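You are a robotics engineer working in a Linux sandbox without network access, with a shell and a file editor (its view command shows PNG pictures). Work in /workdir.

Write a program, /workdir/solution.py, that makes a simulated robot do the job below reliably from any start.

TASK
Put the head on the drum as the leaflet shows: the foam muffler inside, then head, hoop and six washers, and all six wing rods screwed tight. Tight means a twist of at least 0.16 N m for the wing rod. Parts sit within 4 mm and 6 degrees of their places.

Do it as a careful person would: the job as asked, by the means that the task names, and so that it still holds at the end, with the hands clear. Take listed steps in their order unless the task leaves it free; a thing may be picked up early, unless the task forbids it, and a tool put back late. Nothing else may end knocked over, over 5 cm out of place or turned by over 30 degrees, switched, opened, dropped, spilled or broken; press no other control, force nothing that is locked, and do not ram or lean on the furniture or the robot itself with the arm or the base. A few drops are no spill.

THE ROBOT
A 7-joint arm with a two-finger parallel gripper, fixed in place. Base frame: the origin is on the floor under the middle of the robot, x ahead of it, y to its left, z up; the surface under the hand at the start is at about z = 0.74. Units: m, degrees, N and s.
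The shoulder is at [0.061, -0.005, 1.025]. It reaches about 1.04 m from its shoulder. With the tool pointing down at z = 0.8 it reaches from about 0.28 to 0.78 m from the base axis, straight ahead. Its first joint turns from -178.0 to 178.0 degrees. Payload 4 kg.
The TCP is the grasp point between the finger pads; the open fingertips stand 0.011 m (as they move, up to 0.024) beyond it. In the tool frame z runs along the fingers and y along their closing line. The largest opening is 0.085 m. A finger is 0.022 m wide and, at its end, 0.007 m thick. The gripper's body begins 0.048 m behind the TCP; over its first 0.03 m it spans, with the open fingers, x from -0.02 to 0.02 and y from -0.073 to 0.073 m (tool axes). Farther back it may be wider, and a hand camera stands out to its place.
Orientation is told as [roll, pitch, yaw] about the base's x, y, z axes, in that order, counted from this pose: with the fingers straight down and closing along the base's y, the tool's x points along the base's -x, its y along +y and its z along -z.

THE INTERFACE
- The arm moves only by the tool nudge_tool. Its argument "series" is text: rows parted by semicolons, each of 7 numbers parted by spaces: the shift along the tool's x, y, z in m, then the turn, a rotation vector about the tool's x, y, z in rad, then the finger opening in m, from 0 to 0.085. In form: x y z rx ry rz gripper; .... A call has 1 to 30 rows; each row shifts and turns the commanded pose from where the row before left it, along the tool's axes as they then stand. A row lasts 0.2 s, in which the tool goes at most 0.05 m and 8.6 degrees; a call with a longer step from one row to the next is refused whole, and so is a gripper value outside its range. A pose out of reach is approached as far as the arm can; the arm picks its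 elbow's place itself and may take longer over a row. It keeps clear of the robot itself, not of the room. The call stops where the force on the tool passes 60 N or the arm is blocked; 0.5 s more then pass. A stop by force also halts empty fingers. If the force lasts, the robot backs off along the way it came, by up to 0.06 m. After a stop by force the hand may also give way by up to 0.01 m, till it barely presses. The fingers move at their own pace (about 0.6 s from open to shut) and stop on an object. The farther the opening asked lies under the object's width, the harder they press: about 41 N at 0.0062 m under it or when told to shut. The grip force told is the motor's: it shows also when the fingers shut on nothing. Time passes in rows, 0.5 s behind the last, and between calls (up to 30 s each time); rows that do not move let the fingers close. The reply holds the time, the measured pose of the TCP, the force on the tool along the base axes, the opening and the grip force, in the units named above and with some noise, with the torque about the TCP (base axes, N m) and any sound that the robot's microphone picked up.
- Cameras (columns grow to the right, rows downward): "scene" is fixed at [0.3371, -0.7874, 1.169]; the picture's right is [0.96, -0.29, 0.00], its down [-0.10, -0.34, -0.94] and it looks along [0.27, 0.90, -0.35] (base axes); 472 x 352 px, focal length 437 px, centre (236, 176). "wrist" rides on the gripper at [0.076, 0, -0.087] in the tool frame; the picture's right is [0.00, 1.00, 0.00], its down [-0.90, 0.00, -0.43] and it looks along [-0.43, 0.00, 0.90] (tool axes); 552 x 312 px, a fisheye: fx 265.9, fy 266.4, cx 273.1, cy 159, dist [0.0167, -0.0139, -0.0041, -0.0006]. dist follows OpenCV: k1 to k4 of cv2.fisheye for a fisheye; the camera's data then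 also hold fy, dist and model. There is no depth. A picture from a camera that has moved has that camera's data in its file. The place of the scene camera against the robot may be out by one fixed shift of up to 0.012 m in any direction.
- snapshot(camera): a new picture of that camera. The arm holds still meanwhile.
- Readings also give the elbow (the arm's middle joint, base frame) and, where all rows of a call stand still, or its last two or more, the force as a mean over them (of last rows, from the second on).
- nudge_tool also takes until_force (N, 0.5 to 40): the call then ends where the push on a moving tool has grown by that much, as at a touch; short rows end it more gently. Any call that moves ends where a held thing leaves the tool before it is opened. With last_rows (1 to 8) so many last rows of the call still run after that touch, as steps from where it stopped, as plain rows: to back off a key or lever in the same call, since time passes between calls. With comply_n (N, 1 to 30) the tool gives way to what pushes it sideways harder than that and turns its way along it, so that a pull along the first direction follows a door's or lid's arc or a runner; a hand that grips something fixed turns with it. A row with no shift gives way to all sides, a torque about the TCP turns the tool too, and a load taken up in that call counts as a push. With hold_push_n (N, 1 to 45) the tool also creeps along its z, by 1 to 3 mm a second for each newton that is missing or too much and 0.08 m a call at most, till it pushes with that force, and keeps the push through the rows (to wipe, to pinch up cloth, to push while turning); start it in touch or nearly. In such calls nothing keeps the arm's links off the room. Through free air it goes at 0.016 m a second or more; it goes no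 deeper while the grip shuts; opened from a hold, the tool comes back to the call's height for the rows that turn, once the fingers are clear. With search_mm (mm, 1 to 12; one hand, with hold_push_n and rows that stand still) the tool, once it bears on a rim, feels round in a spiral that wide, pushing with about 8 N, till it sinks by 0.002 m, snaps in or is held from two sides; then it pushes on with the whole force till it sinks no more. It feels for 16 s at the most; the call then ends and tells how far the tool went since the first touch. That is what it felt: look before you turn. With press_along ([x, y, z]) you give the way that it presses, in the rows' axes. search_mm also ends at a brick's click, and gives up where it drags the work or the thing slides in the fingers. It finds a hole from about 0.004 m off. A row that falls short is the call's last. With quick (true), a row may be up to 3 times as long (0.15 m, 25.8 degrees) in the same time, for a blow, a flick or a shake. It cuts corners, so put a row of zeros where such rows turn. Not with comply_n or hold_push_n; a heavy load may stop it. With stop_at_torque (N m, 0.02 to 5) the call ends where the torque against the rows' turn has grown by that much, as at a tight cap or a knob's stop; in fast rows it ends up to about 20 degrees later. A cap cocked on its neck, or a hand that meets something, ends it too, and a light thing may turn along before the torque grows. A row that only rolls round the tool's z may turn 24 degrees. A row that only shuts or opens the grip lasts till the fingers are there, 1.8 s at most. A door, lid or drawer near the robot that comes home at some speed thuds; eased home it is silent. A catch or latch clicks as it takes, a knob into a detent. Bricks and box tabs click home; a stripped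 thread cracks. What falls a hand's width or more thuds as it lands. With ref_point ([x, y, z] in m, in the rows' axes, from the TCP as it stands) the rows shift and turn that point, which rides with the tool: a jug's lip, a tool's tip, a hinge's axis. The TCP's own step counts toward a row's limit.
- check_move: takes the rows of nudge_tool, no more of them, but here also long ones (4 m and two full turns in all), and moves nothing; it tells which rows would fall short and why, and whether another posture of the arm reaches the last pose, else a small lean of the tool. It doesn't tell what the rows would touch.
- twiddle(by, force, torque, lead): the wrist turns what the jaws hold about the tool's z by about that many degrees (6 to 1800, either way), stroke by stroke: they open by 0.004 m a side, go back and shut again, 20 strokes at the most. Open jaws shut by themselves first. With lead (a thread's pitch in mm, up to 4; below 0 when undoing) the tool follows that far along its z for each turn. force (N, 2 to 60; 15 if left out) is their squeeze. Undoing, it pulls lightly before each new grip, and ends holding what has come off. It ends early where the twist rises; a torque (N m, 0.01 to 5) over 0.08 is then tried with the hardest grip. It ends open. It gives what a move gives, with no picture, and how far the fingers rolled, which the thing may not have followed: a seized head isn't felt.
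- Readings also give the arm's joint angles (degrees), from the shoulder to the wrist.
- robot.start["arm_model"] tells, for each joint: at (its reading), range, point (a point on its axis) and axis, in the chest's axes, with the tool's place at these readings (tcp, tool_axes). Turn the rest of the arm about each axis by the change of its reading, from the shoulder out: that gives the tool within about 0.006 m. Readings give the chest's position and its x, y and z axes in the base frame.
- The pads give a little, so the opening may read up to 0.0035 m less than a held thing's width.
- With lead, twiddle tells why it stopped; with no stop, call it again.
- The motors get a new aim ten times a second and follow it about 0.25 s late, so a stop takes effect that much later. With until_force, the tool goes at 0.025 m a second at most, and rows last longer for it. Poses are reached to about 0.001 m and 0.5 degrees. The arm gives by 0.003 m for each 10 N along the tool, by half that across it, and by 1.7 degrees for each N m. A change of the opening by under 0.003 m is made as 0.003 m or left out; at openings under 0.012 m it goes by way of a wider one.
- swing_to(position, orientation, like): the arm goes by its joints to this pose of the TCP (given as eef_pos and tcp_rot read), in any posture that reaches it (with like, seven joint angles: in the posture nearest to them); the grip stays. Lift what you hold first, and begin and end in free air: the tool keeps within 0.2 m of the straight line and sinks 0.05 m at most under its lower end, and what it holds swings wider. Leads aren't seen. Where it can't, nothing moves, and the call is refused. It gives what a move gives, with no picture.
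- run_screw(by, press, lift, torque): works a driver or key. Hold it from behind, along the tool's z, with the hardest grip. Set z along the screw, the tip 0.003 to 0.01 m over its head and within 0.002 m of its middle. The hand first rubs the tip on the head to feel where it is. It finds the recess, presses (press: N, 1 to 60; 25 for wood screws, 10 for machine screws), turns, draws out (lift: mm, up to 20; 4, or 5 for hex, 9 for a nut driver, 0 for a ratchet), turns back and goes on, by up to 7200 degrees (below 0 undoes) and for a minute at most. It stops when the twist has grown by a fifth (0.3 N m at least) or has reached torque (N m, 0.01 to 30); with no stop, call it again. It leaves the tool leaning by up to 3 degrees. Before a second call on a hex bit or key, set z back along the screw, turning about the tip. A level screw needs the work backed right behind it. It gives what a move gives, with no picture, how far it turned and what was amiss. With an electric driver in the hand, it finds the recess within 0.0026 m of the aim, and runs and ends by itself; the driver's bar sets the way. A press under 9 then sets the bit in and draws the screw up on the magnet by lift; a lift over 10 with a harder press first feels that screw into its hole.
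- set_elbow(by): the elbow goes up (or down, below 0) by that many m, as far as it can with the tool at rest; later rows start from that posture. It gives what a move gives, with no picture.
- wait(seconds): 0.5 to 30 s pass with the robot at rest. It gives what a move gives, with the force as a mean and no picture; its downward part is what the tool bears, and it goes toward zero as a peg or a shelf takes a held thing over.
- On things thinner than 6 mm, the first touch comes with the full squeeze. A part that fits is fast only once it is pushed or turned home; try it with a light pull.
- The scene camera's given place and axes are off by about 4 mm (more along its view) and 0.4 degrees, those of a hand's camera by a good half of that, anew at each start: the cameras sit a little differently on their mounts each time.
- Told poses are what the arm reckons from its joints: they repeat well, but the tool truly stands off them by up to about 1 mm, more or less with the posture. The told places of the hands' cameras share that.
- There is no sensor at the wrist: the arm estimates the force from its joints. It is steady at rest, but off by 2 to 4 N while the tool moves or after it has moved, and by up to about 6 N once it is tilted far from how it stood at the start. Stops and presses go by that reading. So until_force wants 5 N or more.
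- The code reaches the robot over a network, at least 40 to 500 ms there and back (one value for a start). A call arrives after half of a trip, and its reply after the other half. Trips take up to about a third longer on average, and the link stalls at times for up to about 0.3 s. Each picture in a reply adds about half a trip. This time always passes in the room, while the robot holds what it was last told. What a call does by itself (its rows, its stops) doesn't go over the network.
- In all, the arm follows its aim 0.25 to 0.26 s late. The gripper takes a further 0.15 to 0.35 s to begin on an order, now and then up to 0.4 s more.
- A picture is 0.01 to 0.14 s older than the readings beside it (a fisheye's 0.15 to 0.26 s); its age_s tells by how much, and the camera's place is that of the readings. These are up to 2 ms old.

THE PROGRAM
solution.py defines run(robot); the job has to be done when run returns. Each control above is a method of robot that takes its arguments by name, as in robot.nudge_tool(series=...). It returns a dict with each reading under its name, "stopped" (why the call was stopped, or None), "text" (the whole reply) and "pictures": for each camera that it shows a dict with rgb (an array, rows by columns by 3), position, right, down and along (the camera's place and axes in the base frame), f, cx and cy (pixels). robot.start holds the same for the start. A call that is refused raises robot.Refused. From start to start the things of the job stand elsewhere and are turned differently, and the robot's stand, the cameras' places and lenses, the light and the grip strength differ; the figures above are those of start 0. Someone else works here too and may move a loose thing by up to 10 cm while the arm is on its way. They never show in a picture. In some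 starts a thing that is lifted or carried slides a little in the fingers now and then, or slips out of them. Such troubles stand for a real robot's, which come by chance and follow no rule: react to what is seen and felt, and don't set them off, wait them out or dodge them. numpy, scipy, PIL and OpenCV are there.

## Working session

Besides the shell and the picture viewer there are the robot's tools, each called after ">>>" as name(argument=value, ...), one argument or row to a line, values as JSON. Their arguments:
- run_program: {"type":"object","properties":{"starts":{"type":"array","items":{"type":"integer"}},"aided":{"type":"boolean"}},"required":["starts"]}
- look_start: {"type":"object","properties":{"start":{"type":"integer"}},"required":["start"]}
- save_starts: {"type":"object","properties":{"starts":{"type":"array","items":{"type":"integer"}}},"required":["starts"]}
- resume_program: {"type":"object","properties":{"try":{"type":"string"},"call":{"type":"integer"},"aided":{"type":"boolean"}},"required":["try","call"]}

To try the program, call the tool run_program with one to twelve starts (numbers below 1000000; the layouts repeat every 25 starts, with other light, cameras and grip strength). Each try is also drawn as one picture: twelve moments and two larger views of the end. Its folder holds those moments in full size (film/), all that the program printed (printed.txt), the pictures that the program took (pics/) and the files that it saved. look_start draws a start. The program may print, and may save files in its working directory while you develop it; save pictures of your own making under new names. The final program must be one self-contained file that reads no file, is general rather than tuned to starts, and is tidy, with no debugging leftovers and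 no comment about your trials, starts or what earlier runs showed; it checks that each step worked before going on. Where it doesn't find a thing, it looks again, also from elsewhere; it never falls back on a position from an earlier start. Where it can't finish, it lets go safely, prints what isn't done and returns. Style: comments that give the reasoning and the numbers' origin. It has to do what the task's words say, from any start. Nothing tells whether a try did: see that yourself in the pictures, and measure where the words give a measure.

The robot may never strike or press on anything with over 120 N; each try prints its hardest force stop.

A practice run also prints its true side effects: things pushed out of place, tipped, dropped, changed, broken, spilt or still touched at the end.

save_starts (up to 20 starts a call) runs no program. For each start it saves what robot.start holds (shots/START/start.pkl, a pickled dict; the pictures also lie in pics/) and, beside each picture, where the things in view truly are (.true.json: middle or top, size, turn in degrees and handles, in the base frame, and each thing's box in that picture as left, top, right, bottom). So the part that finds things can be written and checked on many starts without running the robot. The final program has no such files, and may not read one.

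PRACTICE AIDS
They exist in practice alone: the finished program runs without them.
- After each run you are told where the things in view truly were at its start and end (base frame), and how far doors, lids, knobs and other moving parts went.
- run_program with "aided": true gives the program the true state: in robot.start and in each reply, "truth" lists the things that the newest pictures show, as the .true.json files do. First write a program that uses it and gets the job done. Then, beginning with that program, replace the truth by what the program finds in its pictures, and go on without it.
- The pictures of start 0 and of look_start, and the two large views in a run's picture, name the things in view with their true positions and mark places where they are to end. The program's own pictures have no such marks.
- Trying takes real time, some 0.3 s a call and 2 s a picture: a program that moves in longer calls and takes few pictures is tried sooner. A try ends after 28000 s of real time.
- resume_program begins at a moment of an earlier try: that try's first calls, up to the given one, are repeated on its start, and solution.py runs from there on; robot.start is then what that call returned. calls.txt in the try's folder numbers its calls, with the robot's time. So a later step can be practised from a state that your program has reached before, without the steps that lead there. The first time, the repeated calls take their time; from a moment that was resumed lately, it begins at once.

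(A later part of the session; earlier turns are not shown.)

```bash
cd /workdir && cat src/l_rack.py src/i_plan.py
```

```text
# ---------------------------------------------------------------------------- standing the rods in the rack

class Racking:
    """The rods lie about, but can be screwed in only when held from above. So each is taken with the tool
    leaning toward its tip, turned upright and stood in the rack. One that lies badly for that is first
    laid down elsewhere."""
    DEPTH = 0.016       # how far into its hole a rod is put before it is let slide home

    def __init__(self, hand):
        self.hand, self.bench, self.arm = hand, hand.bench, hand.arm

    def hole_poses(self, holes):
        """Poses of a rod put into these holes, each with a cost: far holes are a last resort, and rods
        that still lie by a hole would be harder to get at."""
        bench, poses = self.bench, []
        for k in holes:
            hole = bench.board.rack_holes[k]
            cost = 30 * (not self.arm.reaches(hole + UP * 0.09, tool(bearing(hole) + 180)))
            cost += sum(12 for rod in bench.rods if rod.hole is None and np.linalg.norm((rod.p - hole)[:2]) < 0.06)
            poses += [(cost, hole + UP * (Rod.TIP - self.DEPTH), frame(-UP, heading(yaw)))
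                      for yaw in range(0, 360, 15)]
        return poses

    def table_poses(self, rod):
        """Poses of the rod laid on free table with its tip pointing away from the robot."""
        poses, flat = [], at(rod.axis, 0) + 1e-6
        level = turn_onto(rod.axis, 0.8 * unit(flat) + 0.2 * rod.axis) @ rod.R
        for cost, p in self.bench.free_places(0.06):
            for yaw in (-60, -35, 35, 60):
                R = turn(UP, bearing(p) + yaw - bearing(level[:, 2])) @ level
                low = clearance(p, R, Rod.BALLS, [])
                poses.append((cost + 30 * np.linalg.norm(p - rod.p), p + UP * (0.003 - low), R))
        return poses

    def plan(self, rod, force):
        """A hold on the rod, the hole to put it in (None for the table) and its pose there; or None. Only
        with `force` may the fingers push other rods aside."""
        bench, arm = self.bench, self.arm
        rods, bench.rods = bench.rods, [other for other in bench.rods if other is not rod]
        fixed, loose = bench.fixed(), bench.loose()
        holes = [k for k in range(6) if all(other.hole != k for other in rods)]
        ways = (((ENDS, FLATS), True, self.hole_poses(holes), 0.003),
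                ((ENDS, FLATS, SHANK, LENGTH), False, self.table_poses(rod), -0.001))
        bench.rods = rods
        for faces, upright, poses, least_gap in ways:
            for hold in islice(small_holds(rod, faces, fixed, loose, arm, upright), 8):
                k = None if hold.crowded and not force else best_placing(hold, poses, fixed + loose, arm, least_gap)
                if k is not None:
                    return hold, holes[k // 24] if upright else None, poses[k][1:]
        return None

    def stand(self, k, pose):
        """Brings the held rod over hole k, looks at its tip and the hole, and puts it in. The camera can't
        tell how far off the tip is, so that way is felt out. False if the hole isn't found."""
        arm, bench, hold = self.arm, self.bench, self.hand.hold
        p, R = hold.tool_pose(*pose)
        bench.go(p + UP * (self.DEPTH + 0.008), R)
        view = bench.picture()
        rod = Rod(*hold.thing_pose(arm.p, arm.R))
        place, axes, share = fit([view], Rod.STEM_SHAPE, rod.p, rod.R, [0.0007] * 3 + [3] * 3, (8, 5, 3, 2, 2))
        tip = Rod(place, axes).tip if share > 0.4 else rod.tip
        hole = bench.board.rack_holes[k]
        seen, _, clear = fit([view], HOLE, hole, np.eye(3), [0.001] * 3 + [0] * 3, (5, 3, 2))
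        miss = at((seen if clear > 0.6 else hole) - tip, 0)
        LOG('   hover share %.2f tip moved %s hole %.2f moved %s miss %s' % (share, (tip - rod.tip).round(4), clear, (seen - hole).round(4), miss.round(4)))
        TRUE_ROD(bench, hold)
        ahead = unit(at(hole - view.origin, 0))
        offsets = [(x * ahead + y * np.cross(UP, ahead)) / 1000 for x, y in
                   ((0, 0), (-2, 0), (2, 0), (-4, 0), (4, 0), (1, 2), (1, -2), (-1, 2), (-1, -2), (-6, 0), (6, 0))]
        return self.hand.feel_in(at(arm.p + miss, p[2]), R, offsets, self.DEPTH + 0.004, self.DEPTH / 2)

    def move(self, rod, hold, k, pose):
        hand, bench = self.hand, self.bench
        PLAN(rod, hold, k, pose)
        bench.rods.remove(rod)
        try:
            hand.take(hold)
        except Mishap:
            bench.rods.append(rod)
            raise
        if k is not None and self.stand(k, pose):
            hand.let_go(hold.opening)
            bench.rods.append(Rod(pose[0] - UP * (Rod.TIP - Rod.COLLAR - self.DEPTH), pose[1], k))
            return
        if k is not None:
            self.arm.shift(UP * 0.03)
            poses = self.table_poses(rod)
            k = best_placing(hold, poses, bench.solids(), self.arm, -0.001)
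            if k is None:
                raise Mishap("there is no room to lay a rod down")
            pose = poses[k][1:]
        hand.lay_down(pose)
        bench.rods.append(Rod(*pose))

    def run(self, force):
        """Racks the loose rods that can be got at, those nearest to the rack first, while it is empty."""
        bench, passed = self.bench, []
        for _ in range(16):
            waiting = [rod for rod in bench.rods if rod.hole is None
                       and all(np.linalg.norm(rod.p - p) > 0.015 for p in passed)]
            if not waiting:
                return
            rod = min(waiting, key=lambda rod: bench.board.rack.distance(rod.p))
            with self.hand.mending():
                rod = bench.study(rod.p + 0.012 * rod.axis, 300 if force else 375)
                plan = rod and self.plan(rod, force)
                if plan:
                    self.move(rod, *plan)
                elif rod:
                    LOG('no plan', bench.board.local(rod.p))
                    passed.append(rod.p)
            if self.hand.lost_at is not None:
                bench.rods.append(Rod(at(self.hand.lost_at, Board.TOP), np.eye(3)))      # to be looked for there

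    def rack_all(self):
        """Goes on till pictures show a rod in the rack for each lug that has none."""
        bench = self.bench
        for _ in range(4):
            for force in (False, False, True):
                self.run(force)
            bench.survey()
            if len(bench.rods) + len(bench.screwed) < 6:
                bench.survey(wide=True)
            if sum(rod.hole is not None for rod in bench.rods) + len(bench.screwed) >= 6:
                return


# ---------------------------------------------------------------------------- planning grasps

class Hold:
    """A way to take a thing: the tool's pose, the thing's width between the pads, the opening to come in
    with, the way out, the thing's pose and its bulk as balls, the opening to shut to, and how far the
    opening may then read off the width."""

    def __init__(self, p, R, width, opening, way, thing_p, thing_R, balls, squeeze=0.0, slack=0.004):
        self.p, self.R, self.width, self.opening, self.way = p, R, width, opening, way
        self.balls, self.squeeze, self.slack, self.crowded = balls, squeeze, slack, False
        self.inner_p, self.inner_R = R.T @ (thing_p - p), R.T @ thing_R

    def load(self):
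        return np.column_stack([self.inner_p + self.balls[:, :3] @ self.inner_R.T, self.balls[:, 3]])

    def tool_pose(self, p, R):
        """Where the tool has to be for the thing to have this pose."""
        axes = R @ self.inner_R.T
        return p - axes @ self.inner_p, axes

    def thing_pose(self, p, R):
        return p + R @ self.inner_p, R @ self.inner_R


def patch(half, low, high):
    return np.array([(u, s) for u in np.arange(0.0005 - half, half, 0.001) for s in np.arange(low, high, 0.001)])


class Face:
    """Where the pads can bear on a small thing: the width between them, the turns of the closing line about
    the thing's z, the face as points (a millimetre apart, across and along that z), how many of them make
    a sure hold, and points that the pads must stay off. `origin` and `axes` may replace the thing's frame."""

    def __init__(self, width, rolls, points, enough, off_limits=np.zeros((0, 2)), origin=(0, 0, 0), axes=np.eye(3)):
        self.width, self.rolls, self.points, self.enough = width, rolls, points, enough
        self.off_limits, self.origin, self.axes = off_limits, origin, axes

    def holds(self, thing):
        """Tool poses that put the pads on this face and point downward: the places, the axes, how sure each
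        hold is (up to 1), and a number shared by those with the same axes."""
        shifts = np.array([(x, z) for x in np.arange(-0.012, 0.0121, 0.002) for z in np.arange(-0.012, 0.0121, 0.001)])
        p, R, middle = thing.p + thing.R @ self.origin, thing.R @ self.axes, self.points.mean(0)
        found = []
        for roll, swing in product(self.rolls, range(-180, 180, 15)):
            axes = R @ turn(UP, roll - 90) @ turn([0, 1, 0], swing)
            if axes[2, 2] > -0.4 or abs(axes[2, 1]) > 0.45:
                continue
            c, s = heading(swing)[:2]

            def covered(plane):
                across, along = ((plane - middle) @ [[c, s], [-s, c]]).T
                return ((np.abs(across - shifts[:, :1]) < 0.011) & (along < shifts[:, 1:])).sum(1)

            sure = np.minimum(covered(self.points) / self.enough, 1) * (covered(self.off_limits) == 0)
            for (x, z), value in zip(shifts[sure > 0.65], sure[sure > 0.65]):
                tcp = p + R[:, 2] * middle[1] + axes @ [x, 0, z - tip_reach(self.width)]
                # Of equally sure holds, those in the middle of the pads forgive most.
                found.append((tcp, axes, value - 5 * abs(x) - 2 * abs(z - 0.006), roll * 1000 + swing))
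        return [np.array(column) for column in zip(*found)]


# A rod can be taken by its wing's ends or flats, by its shank or, as a last resort, from wing to tip.
ENDS = Face(0.032, [0, 180], patch(0.0035, -0.0045, 0.004), 50)
FLATS = Face(0.007, [90, 270], patch(0.015, -0.0065, 0.006), 150, patch(0.006, 0.012, 0.024))
SHANK = Face(0.0045, range(0, 360, 15), patch(0.005, 0.026, 0.054), 170, patch(0.008, 0.0, 0.025))
LENGTH = Face(0.065, [90, 270], patch(0.002, -0.0015, 0.002), 21, origin=(0, 0, 0.0255), axes=turn([1, 0, 0], 90))
# A washer can be taken by its round side, or from its top to its stem.
ROUND_SIDE = Face(0.016, range(0, 360, 15), patch(0.002, -0.004, 0.0045), 32)
HEIGHT = Face(0.012, [90, 270], patch(0.003, -0.003, 0.003), 36, origin=(0, 0, 0.0015), axes=turn([1, 0, 0], 90))


def small_holds(thing, faces, fixed, loose, arm, upright):
    """Holds on a rod or a washer that the hand can reach and leave, best first. `fixed` solids must not be
    touched, but the fingertips may go down to a floor; `loose` ones are avoided where that can be. With
    `upright`, holds count less the more the tool would have to lean to stand the thing up."""
    options = []
    for face in faces:
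        columns = face.holds(thing)
        if not columns:
            continue
        opening = max(face.width + 0.008, 0.015)
        hand = hand_shape(opening)
        fine = clearance(columns[0], columns[1], hand_shape(face.width)[TIP_CORNERS], fixed) > -0.0002
        places, axes, sure, group = [column[fine] for column in columns]
        if not len(places):
            continue
        room = clearance(places + UP * 0.003, axes, hand, fixed)
        elbow_room = clearance(places + UP * 0.003, axes, hand, loose)
        lean = np.degrees(np.arccos(np.minimum(-axes[:, 2, 2], 1)))
        merit = 3 * sure + 700 * np.minimum(room, 0.003) + 600 * np.clip(elbow_room, -0.003, 0.003) - (lean / 50) ** 2
        if upright:
            merit -= (np.degrees(np.arccos(np.clip(axes[:, :, 2] @ thing.axis, -1, 1))) / 55) ** 2
            merit += 0.7 * (axes[:, :, 0] @ thing.axis > -0.3)         # the camera sees the tip
        merit[room < 0.0012] = -np.inf
        for g in np.unique(group):
            i = np.flatnonzero(group == g)[np.argmax(merit[group == g])]
            if np.isfinite(merit[i]):
                options.append((merit[i], places[i], axes[i], face.width, opening, elbow_room[i]))
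    lying = clearance(thing.p, thing.R, thing.BALLS, fixed)
    for merit, p, R, width, opening, elbow_room in sorted(options, key=lambda option: -option[0]):
        if not arm.reaches(p, R):
            continue
        for way in [UP] if thing.hole is not None else [UP, -R[:, 2], unit(UP - 3 * at(R[:, 2], 0))]:
            path = np.array([way * d for d in (0.008, 0.016, 0.025, 0.035, 0.05)]
                            + [way * 0.05 + UP * h for h in (0.02, 0.05)])
            if clearance(p + path, R, hand_shape(opening), fixed).min() > 0.001 \
                    and clearance(p + path, R, hand_shape(opening), loose).min() > min(elbow_room, 0.001) - 0.001 \
                    and clearance(thing.p + path, thing.R, thing.BALLS, fixed).min() > min(lying, 0) - 0.001 \
                    and arm.reaches(p + path[-2], R):
                hold = Hold(p, R, width, opening, way, thing.p, thing.R, thing.BALLS)
                hold.crowded = elbow_room < 0
                yield hold
                break


def ranked(holds, fixed, arm, least_gap):
    """Of (cost, hold) pairs, the holds that the hand can come in to and lift from, best first."""
    options = []
    for cost, hold in holds:
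        path = hold.p + np.outer([0, 0.012, 0.025, 0.05], hold.way)
        gap = clearance(path, hold.R, hand_shape(hold.opening), fixed).min()
        postures = arm.postures(hold.p, hold.R) if gap > least_gap else []
        if postures and arm.reaches(path[-1], hold.R):
            options.append((cost + 4000 * max(0.008 - gap, 0) + arm.strain(postures[0]), len(options), hold))
    return [hold for *_, hold in sorted(options)]


def muffler_holds(p, R):
    """(Cost, hold) pairs for the muffler: across its round side or, where it lies, across its ends."""
    balls = np.array([(0, 0, z, 0.029) for z in (-0.015, 0.015)])
    slants = [(0, 0)] + list(product((15, 30, 45, 60, 70), (0, 180)))
    for yaw, (lean, roll) in product(bearing(R[:, 2]) + np.arange(0, 360, 15), slants):
        axes = tool(yaw, lean, roll)
        along = abs(axes[:, 1] @ R[:, 2])
        if (along < 0.1 or along > 0.99) and (lean < 50 or abs(R[2, 2]) < 0.5):
            # The pads bear over the middle of a lying muffler and on the upper half of a standing one.
            tcp = p - axes[:, 2] * 0.008 + R[:, 2] * R[2, 2] * 0.006
            width = 0.055 if along < 0.1 else 0.061
            yield 0.3 * lean, Hold(tcp, axes, width, width + 0.02, UP, p, R, balls, width - 0.017)


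def head_holds(p, R):
    """(Cost, hold) pairs for the head: one pad 10 mm under its ring and one on top. The hand's body keeps
    off the table only if the fingers point down a little; the head tips into line as they shut."""
    balls = balls_of(np.vstack([ring(0.1, -0.007), ring(0.05, -0.007, n=12)]), 0.008)
    for azimuth in range(0, 360, 4):
        for dip in (23, 30):
            under = p + R @ (-0.107 * heading(azimuth) - 0.013 * UP)
            across = R @ (np.sin(np.radians(dip)) * heading(azimuth) + np.cos(np.radians(dip)) * UP)
            for side in (1, -1):
                axes = R @ tool(azimuth, 90 - dip, 90 * side)
                tcp, up = under + across * 0.009 + axes[:, 2] * (0.01 - tip_reach(0.018)), axes[:, 1] * side
                yield 10 * (dip - 23), Hold(tcp, axes, 0.014, 0.036, -axes[:, 2], tcp + 0.0045 * up + 0.1195 * axes[:, 2],
                                            frame(up, np.cross(up, axes[:, 2])), balls, slack=0.01)


def hoop_holds(p, R, floor):
    """(Cost, hold) pairs for the hoop: from above, on its wall between two ears, best where that lies highest.
    16 mm under its top, the wall steps out by 4 mm into a skirt. The hoop's weight would pry a weak grip off
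    the bare wall, so the pads go down to the skirt if the floor inside the hoop lets them."""
    balls = balls_of(np.vstack([ring(0.105, -0.006), six()]), 0.01)
    for azimuth in range(30, 360, 60):
        room = (p + R @ (0.104 * heading(azimuth)))[2] + 0.0145 - floor
        depth, width = (min(room, 0.022), 0.007) if room > 0.0195 else (0.012, 0.003)
        wall = R @ ((0.103 + width / 2) * heading(azimuth) + UP * (0.016 - depth + tip_reach(width)))
        for side in (90, -90):
            yield -8000 * wall[2] - 4000 * depth, Hold(p + wall, R @ tool(azimuth + side), width, 0.026, R[:, 2], p, R, balls)


def best_placing(hold, poses, solids, arm, least_gap):
    """Of the thing's poses (cost, place, axes), the number of the one that the hand can best bring it down to
    and let go at; None if there is none."""
    options = []
    for k, (cost, p, R) in enumerate(poses):
        p, R = hold.tool_pose(p, R)
        gap = clearance(p + np.outer([0, 0.02], UP), R, hand_shape(hold.opening), solids).min()
        if gap > least_gap:
            # The last joint is near its limit when the camera is on the robot's side of the tool.
            inward = -unit(at(p, 0)) @ R[:, 0]
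            options.append((cost + 4000 * max(0.008 - gap, 0) + 10 * inward, k, p, R))
    found, start = [], (arm.postures(hold.p, hold.R) + [arm.q])[0]
    for cost, k, p, R in sorted(options, key=lambda option: option[0]):
        postures = arm.postures(p, R)
        if postures and arm.reaches(p + UP * 0.04, R):
            found.append((cost + min(arm.strain(q, start) for q in postures), k))
            if len(found) == 25:
                break
    return min(found)[1] if found else None
```

```bash
cd /workdir && cat src/j_bench.py src/k_hand.py src/o_run.py
```

```text
# ---------------------------------------------------------------------------- looking about

class Bench:
    """What is known of the things on the table, and the ways to look at them."""

    def __init__(self, robot):
        self.robot, self.arm = robot, Arm(robot)
        self.mount = np.zeros(6)
        self.gain = colour_gain(robot.start["pictures"]["wrist"]["rgb"])
        self.board = self.shell = self.head = self.hoop = self.muffler = None
        self.rods, self.cloths = [], []
        self.washers, self.screwed = {}, {}     # on the drum, by the number of the lug

    def parts(self):
        """The drum's parts as solids, but for the rods."""
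        solids = []
        if self.shell is not None:
            p, R = self.shell
            solids += [post(p, Board.TOP, 0.829, 0.1015, 0.0945),
                       post(p, Board.TOP, SHELL_FLOOR + 0.003, 0.1)]
            solids += [Box(p + R @ (lug * 0.94) - UP * 0.02, R @ turn(UP, 60 * k), [0.016, 0.008, 0.02])
                       for k, lug in enumerate(six())]
        if self.head is not None:
            p, R = self.head
            solids += [Cylinder(p - 0.013 * R[:, 2], p, 0.107)]
        if self.hoop is not None:
            p, R = self.hoop
            solids += [Cylinder(p - 0.014 * R[:, 2], p + 0.016 * R[:, 2], 0.106, 0.103)]
            solids += [Cylinder(p + R @ (ear - 0.003 * UP), p + R @ ear, 0.012) for ear in six()]
        if self.muffler is not None:
            p, R = self.muffler
            solids += [Cylinder(p - 0.0305 * R[:, 2], p + 0.0305 * R[:, 2], 0.0275)]
        return solids + [post(p, EAR_TOP, EAR_TOP + 0.009, 0.008) for p in self.washers.values()]

    def chrome(self):
        """What looks like a loose rod but is none, as convex parts: the hoop, the lugs and the rods in them."""
        (p, R), (centre, axes) = self.hoop, self.shell
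        wall = [np.vstack([barrel(r, -0.015, 0.017, 36)[[k, (k + 1) % 36, k + 36, (k + 1) % 36 + 36]]
                           for r in (0.101, 0.11)]) for k in range(36)]
        return ([p + part @ R.T for part in wall + [ear + ring(0.014, n=8) for ear in six()]]
                + [centre + (lug + barrel(0.009, -0.04, 0, 8)) @ axes.T for lug in six()]
                + [part for rod in self.screwed.values() for part in rod.parts()])

    def fixed(self):
        """All that the hand must not touch."""
        standing = [rod for rod in self.rods if rod.hole is not None] + list(self.screwed.values())
        return self.board.solids + [self.board.leaflet] + self.parts() + [s for rod in standing for s in rod.solids]

    def loose(self):
        """What takes no harm from a light touch."""
        return self.cloths + [solid for rod in self.rods if rod.hole is None for solid in rod.solids]

    def solids(self):
        return self.fixed() + self.loose() if self.board else []

    def lugs(self):
        return self.shell[0] + six() @ self.shell[1].T

    def ears(self):
        return self.hoop[0] + six() @ self.hoop[1].T

    def free_places(self, room):
        """Places on the table before the board with that much room about them, each with a cost."""
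        places = self.board.grid((-0.27, -0.3), (-0.22, 0.4), 0.04, [TABLE])
        gap = np.min([solid.distance(places + UP * 0.02) for solid in self.solids()], 0)
        return [(300 * max(0.1 - g, 0), p) for g, p in zip(gap, places) if g > room and 0.4 < np.hypot(*p[:2]) < 0.62]

    def go(self, p, R):
        self.arm.travel(p, R, self.solids())

    def picture(self, screened=False):
        """A picture from where the hand is. `screened` takes the shell and the head to hide what is behind."""
        arm = self.arm
        arm.rest()          # the picture is up to 0.26 s older than the readings
        screens = list(self.board.solids) if self.board else []
        if screened:
            screens += [post(self.shell[0], Board.TOP, 0.829, 0.1015),
                        Cylinder(self.head[0] - 0.013 * self.head[1][:, 2], self.head[0], 0.107)]
        reply = self.robot.snapshot(camera="wrist")
        KEEP(self, reply)
        return View(reply["pictures"]["wrist"], self.mount, self.gain, (arm.p, arm.R, arm.opening), screens)

    def vantage(self, eye, target, yaws):
        """A pose of the tool that has its camera at the eye and the target clear of the fingers in the
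        picture, or None. The camera is best on the far side of the tool, for the last joint's sake."""
        arm, solids, hand = self.arm, self.solids(), hand_shape(0.085)
        options = [tool(bearing(eye) + 180 + yaw, -lean) for yaw in yaws for lean in (12, 2, 24, -10, 36, -22, 48)]
        if len(yaws) > 1 and abs(arm.q[6]) < 70 and arm.aim_R[2, 2] < -0.85:
            options.insert(0, arm.aim_R)
        found = []
        for R in options:
            x, y, z = R.T @ unit(target - eye)
            p = eye - R @ CAMERA
            if 5 < np.degrees(np.arctan2(-x, z)) < 29 and abs(y) < 0.45 and clearance(p, R, hand, solids) > 0.016:
                found += [(arm.kin.awkward(q), len(found), p, R) for q in arm.postures(p, R)[:1]]
                if found and (found[-1][0] < 20 or len(found) == 4):
                    break
        return min(found)[2:] if found else None

    def looks(self, target, offsets, most=9, screened=False, yaws=(0, 25, -25, 50, -50, 80, -80, 115, -115)):
        """Pictures of the target from these offsets in the board's axes, or from higher up or nearer to the
        robot if need be; but no two from nearly the same place."""
        views = []
        for offset in offsets:
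            eye = target + self.board.axes @ offset
            eyes = [eye + UP * up - unit(at(eye, 0)) * back for up, back in
                    ((0, 0), (0.02, 0), (0, 0.03), (0.04, 0), (0.02, 0.06), (0.07, 0.03), (0.04, 0.12), (0.1, 0.2))]
            poses = (self.vantage(eye, target, yaws) for eye in eyes
                     if all(angle(eye - target, view.origin - target) > 14 for view in views))
            pose = next(filter(None, poses), None)
            if pose is not None:
                self.arm.grip = 0.085
                self.go(*pose)
                views.append(self.picture(screened))
            if len(views) == most:
                break
        if not views:
            raise Mishap("there is no place to look from")
        return views

    def look_down(self, target, yaws):
        """A picture of a small thing with the tool upright and the camera all but straight over it. Thus an
        error in its height hardly shifts it, and the camera's own error is the same wherever it is used."""
        options = []
        for yaw in yaws:
            R = tool(yaw)
            p = target + UP * 0.175 + R @ ([0.015, 0, 0] - CAMERA)
            postures = self.arm.postures(p, R)
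            if postures and clearance(p, R, hand_shape(round(self.arm.grip, 3)), self.solids()) > 0.008:
                options.append((self.arm.strain(postures[0]) + 0.2 * abs(postures[0][6]), yaw, p, R))
        if not options:
            return self.looks(target, [(0, 0, 0.18)])[0]
        self.go(*min(options, key=lambda option: option[0])[2:])
        return self.picture()

    def look_at_lug(self, k, height, other_way=False):
        """A picture from over lug k, always with the tool turned the same way, unless the other is asked for."""
        lug = at(self.lugs()[k], height)
        outward = bearing(lug - self.shell[0])
        yaws = sorted((outward, outward + 180), key=lambda yaw: abs(wrap(yaw - bearing(lug) - 180)))
        return self.look_down(lug, [yaws[other_way]])

    @staticmethod
    def sight(view, shape, pose, k):
        """Where lug or ear k of a part at about this pose shows, and the share of its outline that does."""
        axes = pose[1] @ turn(UP, 60 * k)
        p, _, share = fit([view], shape, pose[0], axes, [0.003, 0.003, 0, 0, 0, 0], (6, 4, 2, 2))
        return p + 0.121 * axes[:, 0], share

    def measure_lugs(self):
        """Betters the shell's pose by close looks at two opposite lugs, while the hoop doesn't yet hide them."""
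        (near, clear), (far, sharp) = [self.sight(self.look_at_lug(k, LUG_TOP), LUG, self.shell, k) for k in (3, 0)]
        LUGLOG(self, near, far, clear, sharp)
        if min(clear, sharp) > 0.5 and abs(np.linalg.norm(far - near) - 0.242) < 0.003:
            self.shell = (near + far) / 2, turn(UP, bearing(far - near))

    def find_the_board(self):
        """The board from the first picture or, failing that, from pictures all round."""
        views = [self.picture()]
        board, share = find_board(views)
        for azimuth in (0, 45, -45, 85, -85):
            if share > 0.28:
                break
            self.go(0.5 * heading(azimuth) + UP * 1.08, tool(azimuth + 180, -15))
            views.append(self.picture())
            board, share = find_board(views)
        if share <= 0.28:
            raise Failed("the work board is not in sight")
        self.set_board(board)

    def set_board(self, board):
        """Until they are looked at, the big parts are taken to be where the board has room for them."""
        self.board = board
        self.shell = board.place(0.035, 0, LUG_TOP), board.axes
        self.hoop = board.place(0.025, -0.295, EAR_ON_BOARD), board.axes
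        self.head = board.place(0.022, 0.295, FILM_ON_PEDESTAL), board.axes

    def calibrate(self):
        views = []
        for shift in (0.0, 0.03, -0.03):
            row = self.board.place(Board.ROW, -0.29 + shift, Board.STRIP_TOP)
            for yaw, offset in ((-85, (0, -0.03, 0.2)), (0, (0, 0, 0.18)), (85, (0, 0.03, 0.2))):
                views += self.looks(row, [offset], yaws=[yaw])
            result = calibrate(views, self.board)
            if result is not None:
                self.mount = result[0]
                self.set_board(result[1])
                return
        raise Failed("the washers are not in sight")

    def tour(self, wide):
        """Pictures of the table before the board and of the board about the rack or, with `wide`, of all."""
        front = (-0.52, -0.38, -0.23, -0.08, 0.07, 0.21, 0.34, 0.47) if wide else (-0.22, -0.09, 0.05, 0.2, 0.33, 0.46)
        stops = [(-0.25, b) for b in front] + [(-0.085, b) for b in reversed(front) if wide or b > -0.1]
        stops += [(0.08, b) for b in front if wide]
        views = []
        for a, b in stops:
            with suppress(Mishap):      # the far corners may be out of reach
                views += self.looks(self.board.place(a + 0.02, b, 0.76), [(-0.02, 0, 0.25)], screened=True)
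        return views

    def rods_in(self, views, corner, far_corner, least):
        """The rods that the pictures show in this part of the board's frame, the top of the drum included."""
        evidence, headed = [rod_evidence(view) for view in views], bool(self.head[0][2] > LUG_TOP)
        for view, image in zip(views, evidence):
            erase(view, image, [at(self.shell[0], 0) + barrel(0.103, Board.TOP, FILM_TOP)])     # it is glossy
            if headed:
                image += film_evidence(view, self.head[0])
            erase(view, image, self.chrome())
        floors = self.board.solids + [post(self.head[0], Board.TOP, FILM_TOP, 0.08)] * headed
        return find_rods(views, evidence, self.board, corner, far_corner, floors, self.parts() + self.cloths, least)

    def first_look(self):
        self.find_the_board()
        self.calibrate()
        self.muffler = find_muffler(self.survey(), self.board, (-0.36, -0.4), (0.0, 0.4))

    def survey(self, wide=False):
        """Looks for the cloths and the rods; gives the pictures."""
        views = self.tour(wide)
        self.cloths = find_cloths(views, self.board)
        self.board = aligned(views, self.board)
        corners = ((-0.38, -0.62), (0.165, 0.6)) if wide else ((-0.35, -0.25), (0.03, 0.55))
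        self.rods = self.rods_in(views, *corners, 250)
        SHOW(self, 'survey')
        return views

    def study(self, p, least):
        """Looks closely at the rods about a place, from the side that the rack doesn't hide, and gives the
        one nearest to it, if any has that score."""
        a, b, _ = self.board.local(p)
        side = 1 if a > Board.ROW else -1
        offsets = [(u * side, v, 0.155) for u, v in ((0.012, -0.055), (0.055, 0), (0.012, 0.055), (0, 0), (-0.05, 0))]
        views = self.looks(p, offsets, 3, screened=True)
        found = self.rods_in(views, (a - 0.075, b - 0.075), (a + 0.075, b + 0.075), least)
        self.rods = found + [rod for rod in self.rods if (rod.hole is not None or np.linalg.norm(rod.p - p) > 0.035)
                             and all(np.linalg.norm(rod.p - new.p) > 0.018 for new in found)]
        SHOW(self, 'study', found)
        return min([rod for rod in found if rod.hole is None and np.linalg.norm(rod.p - p) < 0.05],
                   key=lambda rod: np.linalg.norm(rod.p - p), default=None)

    def over(self, p):
        return self.looks(p, [(-0.02, -0.06, 0.25), (-0.02, 0.06, 0.25), (-0.1, 0, 0.25)], 2)

    def locate(self, shape, guess):
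        """Looks for the shell, the head or the hoop about the guess, then all over the board. Its pose is
        told so that the lugs keep their numbers, and the ears get those of their lugs."""
        places = [guess] + [self.board.place(a, b, guess[2]) for a in (0.02, -0.17) for b in (0.3, 0.15, 0, -0.15, -0.3)]
        for place in sorted(places, key=lambda place: np.linalg.norm(place - guess)):
            views = self.over(place)
            pose = find_round(views, shape, place)
            if pose is not None and np.linalg.norm((pose[0] - place)[:2]) > 0.03:
                views = self.over(pose[0])
                pose = find_round(views, shape, pose[0])
            if pose is not None:
                ROUND(self, shape, pose, views)
                sixths = round(wrap(bearing(self.shell[1][:, 0]) - bearing(pose[1][:, 0])) / 60)
                return pose[0], pose[1] @ turn(UP, 60 * sixths)
        raise Failed("a part of the drum is not in sight")

    def locate_shell(self):
        self.shell = self.locate(SHELL, self.shell[0])

    def locate_drum(self):
        """Looks for the hoop on the drum anew. All that is in it has moved with it, and so has the shell if
        the move is more than the hoop's play."""
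        old, was = self.hoop
        p, R = self.hoop = self.locate(DRUM, old)
        spin = turn(UP, bearing(R[:, 0]) - bearing(was[:, 0]))

        def moved(point):
            return at(p, old[2]) + spin @ (point - old)

        self.washers = {k: moved(washer) for k, washer in self.washers.items()}
        self.screwed = {k: Rod(moved(rod.p), spin @ rod.R) for k, rod in self.screwed.items()}
        if len(self.screwed) > 1 or np.linalg.norm((self.ears() - self.lugs())[:, :2], axis=1).max() > 0.008:
            self.shell = at(p, LUG_TOP), spin @ self.shell[1]
            self.head = at(p, FILM_TOP), np.eye(3)

    def locate_washer(self, guess, known):
        """Looks closely for a washer about the guess, or else all over the table first; but for none of
        those at the known places."""
        for _ in range(4):
            if guess is None:
                views, corners = self.tour(wide=True), ((-0.38, -0.62), (0.165, 0.6))
            else:
                views = self.looks(guess, [(0, -0.08, 0.15), (-0.08, 0, 0.15), (0, 0.08, 0.15), (0.08, 0, 0.15)], 3, True)
                corners = self.board.local(guess)[:2] + [[-0.12], [0.12]]
            points = self.board.grid(*corners, 0.005, np.arange(TABLE + 0.004, 0.86, 0.004))
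            washers = find_washers(views, points, self.board.solids + self.parts(),
                                   np.vstack([self.board.washer_seats, self.ears()]))
            washer = min([washer for washer in washers if all(np.linalg.norm(washer.p - p) > 0.008 for p in known)],
                         key=lambda washer: 0 if guess is None else np.linalg.norm(washer.p - guess), default=None)
            if washer is not None and guess is not None and np.linalg.norm(washer.p - guess) < 0.03:
                STRAY(self, washer)
                return washer
            guess = washer and washer.p
        raise Failed("a washer is missing")

    def locate_muffler(self, guess):
        """Looks closely for the muffler about the guess, or else all over the table first."""
        for _ in range(4):
            if guess is None:
                pose = find_muffler(self.tour(wide=True), self.board, (-0.38, -0.6), (0.2, 0.6))
            else:
                a, b, _ = self.board.local(guess)
                views = self.looks(guess, [(0, -0.07, 0.2), (-0.07, 0, 0.2), (0, 0.07, 0.2)])
                pose = find_muffler(views, self.board, (a - 0.15, b - 0.2), (a + 0.15, b + 0.2))
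                if pose is not None and np.linalg.norm(pose[0] - guess) < 0.04:
                    self.muffler = pose
                    MUFF(self, pose)
                    return
            guess = pose and pose[0]
        raise Failed("the muffler is not in sight")


# ---------------------------------------------------------------------------- taking and putting down

class Hand:
    """Takes things, lets go of them, and gets clear after a mishap."""

    def __init__(self, bench):
        self.bench, self.arm = bench, bench.arm
        self.hold = self.lost_at = None

    def grip(self, hold):
        """Comes in along the hold's way and shuts the fingers; a mishap if they don't find the thing."""
        arm, bench = self.arm, self.bench
        arm.grip = hold.opening
        bench.go(hold.p + hold.way * 0.05, hold.R)
        arm.move(hold.p + hold.way * 0.012, step=0.015, until_force=12)
        if not arm.stopped:
            arm.refine()
            # Heights are known to a millimetre or two, so a hold that reaches to the floor feels for it.
            floor = clearance(hold.p, hold.R, hand_shape(hold.width)[TIP_CORNERS], bench.board.solids)
            feel = floor < 0.002 and hold.way[2] > 0.5
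            last = [(hold.p + UP * 0.003, hold.R), (hold.p - UP * (floor + 0.004), hold.R)] if feel else [(hold.p, hold.R)]
            arm.follow(last, step=0.002 if feel else 0.004, until_force=6 if feel else 9)
            ST(arm, 'down floor %.4f off %s' % (floor, (arm.p - hold.p).round(4)))
            if feel and arm.stopped:
                arm.shift(UP * (floor + tip_reach(hold.width) - tip_reach(hold.opening)))
        if np.linalg.norm(arm.p - hold.p) < 0.007:
            arm.set_grip(hold.squeeze)
            ST(arm, 'shut')
            if self.has(hold):
                self.hold, arm.load = hold, hold.load()
                return
        self.let_go(hold.opening, hold.way)
        raise Mishap("the fingers missed a thing")

    def has(self, hold):
        arm = self.arm
        if hold.squeeze > 0.02:     # foam yields to the opening asked, and shows only by its force
            return arm.reply["grasp_force"] > 1.5
        return arm.opening > 0.0015 and abs(arm.opening - hold.width) < hold.slack

    def take(self, hold, lift=0.07):
        """Grips a thing and lifts it."""
        arm = self.arm
        self.grip(hold)
        out = hold.p + (hold.way if hold.way[2] > 0.5 else UP) * 0.05
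        arm.follow([(out, hold.R), (out + UP * (lift - 0.05), hold.R)], step=0.012)
        ST(arm, 'lifted')
        arm.report_trouble()
        self.check()

    def check(self):
        if not self.has(self.hold):
            raise Mishap("a thing slipped from the fingers")

    def open(self, opening):
        self.arm.set_grip(opening)
        self.hold, self.arm.load = None, np.zeros((0, 4))

    def let_go(self, opening, way=UP):
        self.open(opening)
        self.arm.shift(way * 0.05, step=0.012)

    def lay_down(self, pose, opening=None):
        """Brings the held thing down to a pose, or as far as it goes, and lets go."""
        p, R = self.hold.tool_pose(*pose)
        self.bench.go(p + UP * 0.03, R)
        self.check()
        self.arm.move(p, step=0.005, until_force=6)
        self.let_go(opening or self.hold.opening)

    def feel_in(self, p, R, offsets, over, within):
        """Lowers the held thing toward a hole, from so far over the tool's place p and at each of the offsets
        in turn, till it gets within so much of that place. True if it does."""
        arm = self.arm
        for offset in offsets:
            arm.move(p + offset + UP * over, R, step=0.004)
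            arm.report_trouble()
            arm.refine()
            arm.move(p + offset, step=min(0.003, over / 4), until_force=6)
            ST(arm, 'probe %s short %.4f' % ((offset * 1000).round(1), arm.p[2] - p[2]))
            self.check()
            if arm.p[2] < p[2] + within:
                return True
            arm.move(at(arm.aim_p, p[2] + over))
        return False

    def get_clear(self):
        """Puts back what is still in the fingers, and lifts the hand."""
        arm, hold = self.arm, self.hold
        arm.rest()
        arm.rebase()
        if hold is not None and self.has(hold):
            try:
                self.bench.go(hold.p + UP * 0.06, hold.R)
                arm.move(hold.p - UP * 0.002, step=0.005, until_force=6)
            except Failed:
                arm.move(at(arm.p, TABLE), step=0.005, until_force=6)
            self.let_go(hold.opening, hold.way)
        self.open(max(arm.opening + 0.006, 0.03))
        arm.move(arm.raised(arm.p, arm.R, arm.q, 0.93)[0], step=0.02)

    def whereabouts(self, guess):
        """Where to look for the thing of the last try: at the guess, unless it was lost on the way."""
        return guess if self.lost_at is None else at(self.lost_at, 0.785)

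    @contextmanager
    def mending(self):
        """Runs one try at a step, and gets clear if it ends in a mishap. If a thing was lost, it notes where."""
        self.lost_at = None
        try:
            yield
        except Mishap as mishap:
            LOG('MISHAP', mishap, 't', self.arm.reply['clock'])
            if self.hold is not None and not self.has(self.hold):
                self.lost_at = self.hold.thing_pose(self.arm.p, self.arm.R)[0]
                DROPPED(self.bench)
            self.get_clear()

    def persist(self, step):
        """Runs a step, and begins it anew after a mishap that it doesn't mend by itself."""
        for _ in range(3):
            with self.mending():
                return step()
        raise Failed("the arm is hindered again and again")


# ---------------------------------------------------------------------------- the job

def run(robot):
    bench = Bench(robot)
    hand = Hand(bench)
    racking, washers = Racking(hand), Washers(hand)
    parts, screwing = BigParts(hand, racking), Screwing(hand, racking, washers)
    crosswise = (3, 0, 2, 5, 1, 4)      # opposite rods in turn draw the hoop down evenly
    steps = [("finding the parts", bench.first_look),
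             ("the muffler", parts.muffler_in),
             ("the head", parts.head_on),
             ("standing the rods in their rack", racking.rack_all),
             ("drawing the drum within reach", parts.draw_drum),
             ("measuring the lugs", bench.measure_lugs),
             ("the hoop", parts.hoop_on),
             *[(f"washer {k + 1}", partial(washers.seat, k)) for k in range(6)],
             *[(f"starting rod {k + 1}", partial(screwing.start, k)) for k in crosswise],
             *[(f"tightening rod {k + 1}", partial(screwing.tighten, k)) for k in crosswise],
             ("pushing the drum back", parts.drum_back)]
    try:
        while steps:
            STEP(bench, steps[0][0])
            hand.persist(steps[0][1])
            steps.pop(0)
        print("The head is on the drum, and all six rods are tight.")
        STEP(bench, 'DONE')
    except Exception as trouble:        # whatever the cause, nothing is to be left hanging in the fingers
        TRACE(bench)
        print(f"Stopped because {trouble}. Not done: {', '.join(name for name, _ in steps)}.")
        with suppress(Failed, robot.Refused):
            hand.get_clear()
```

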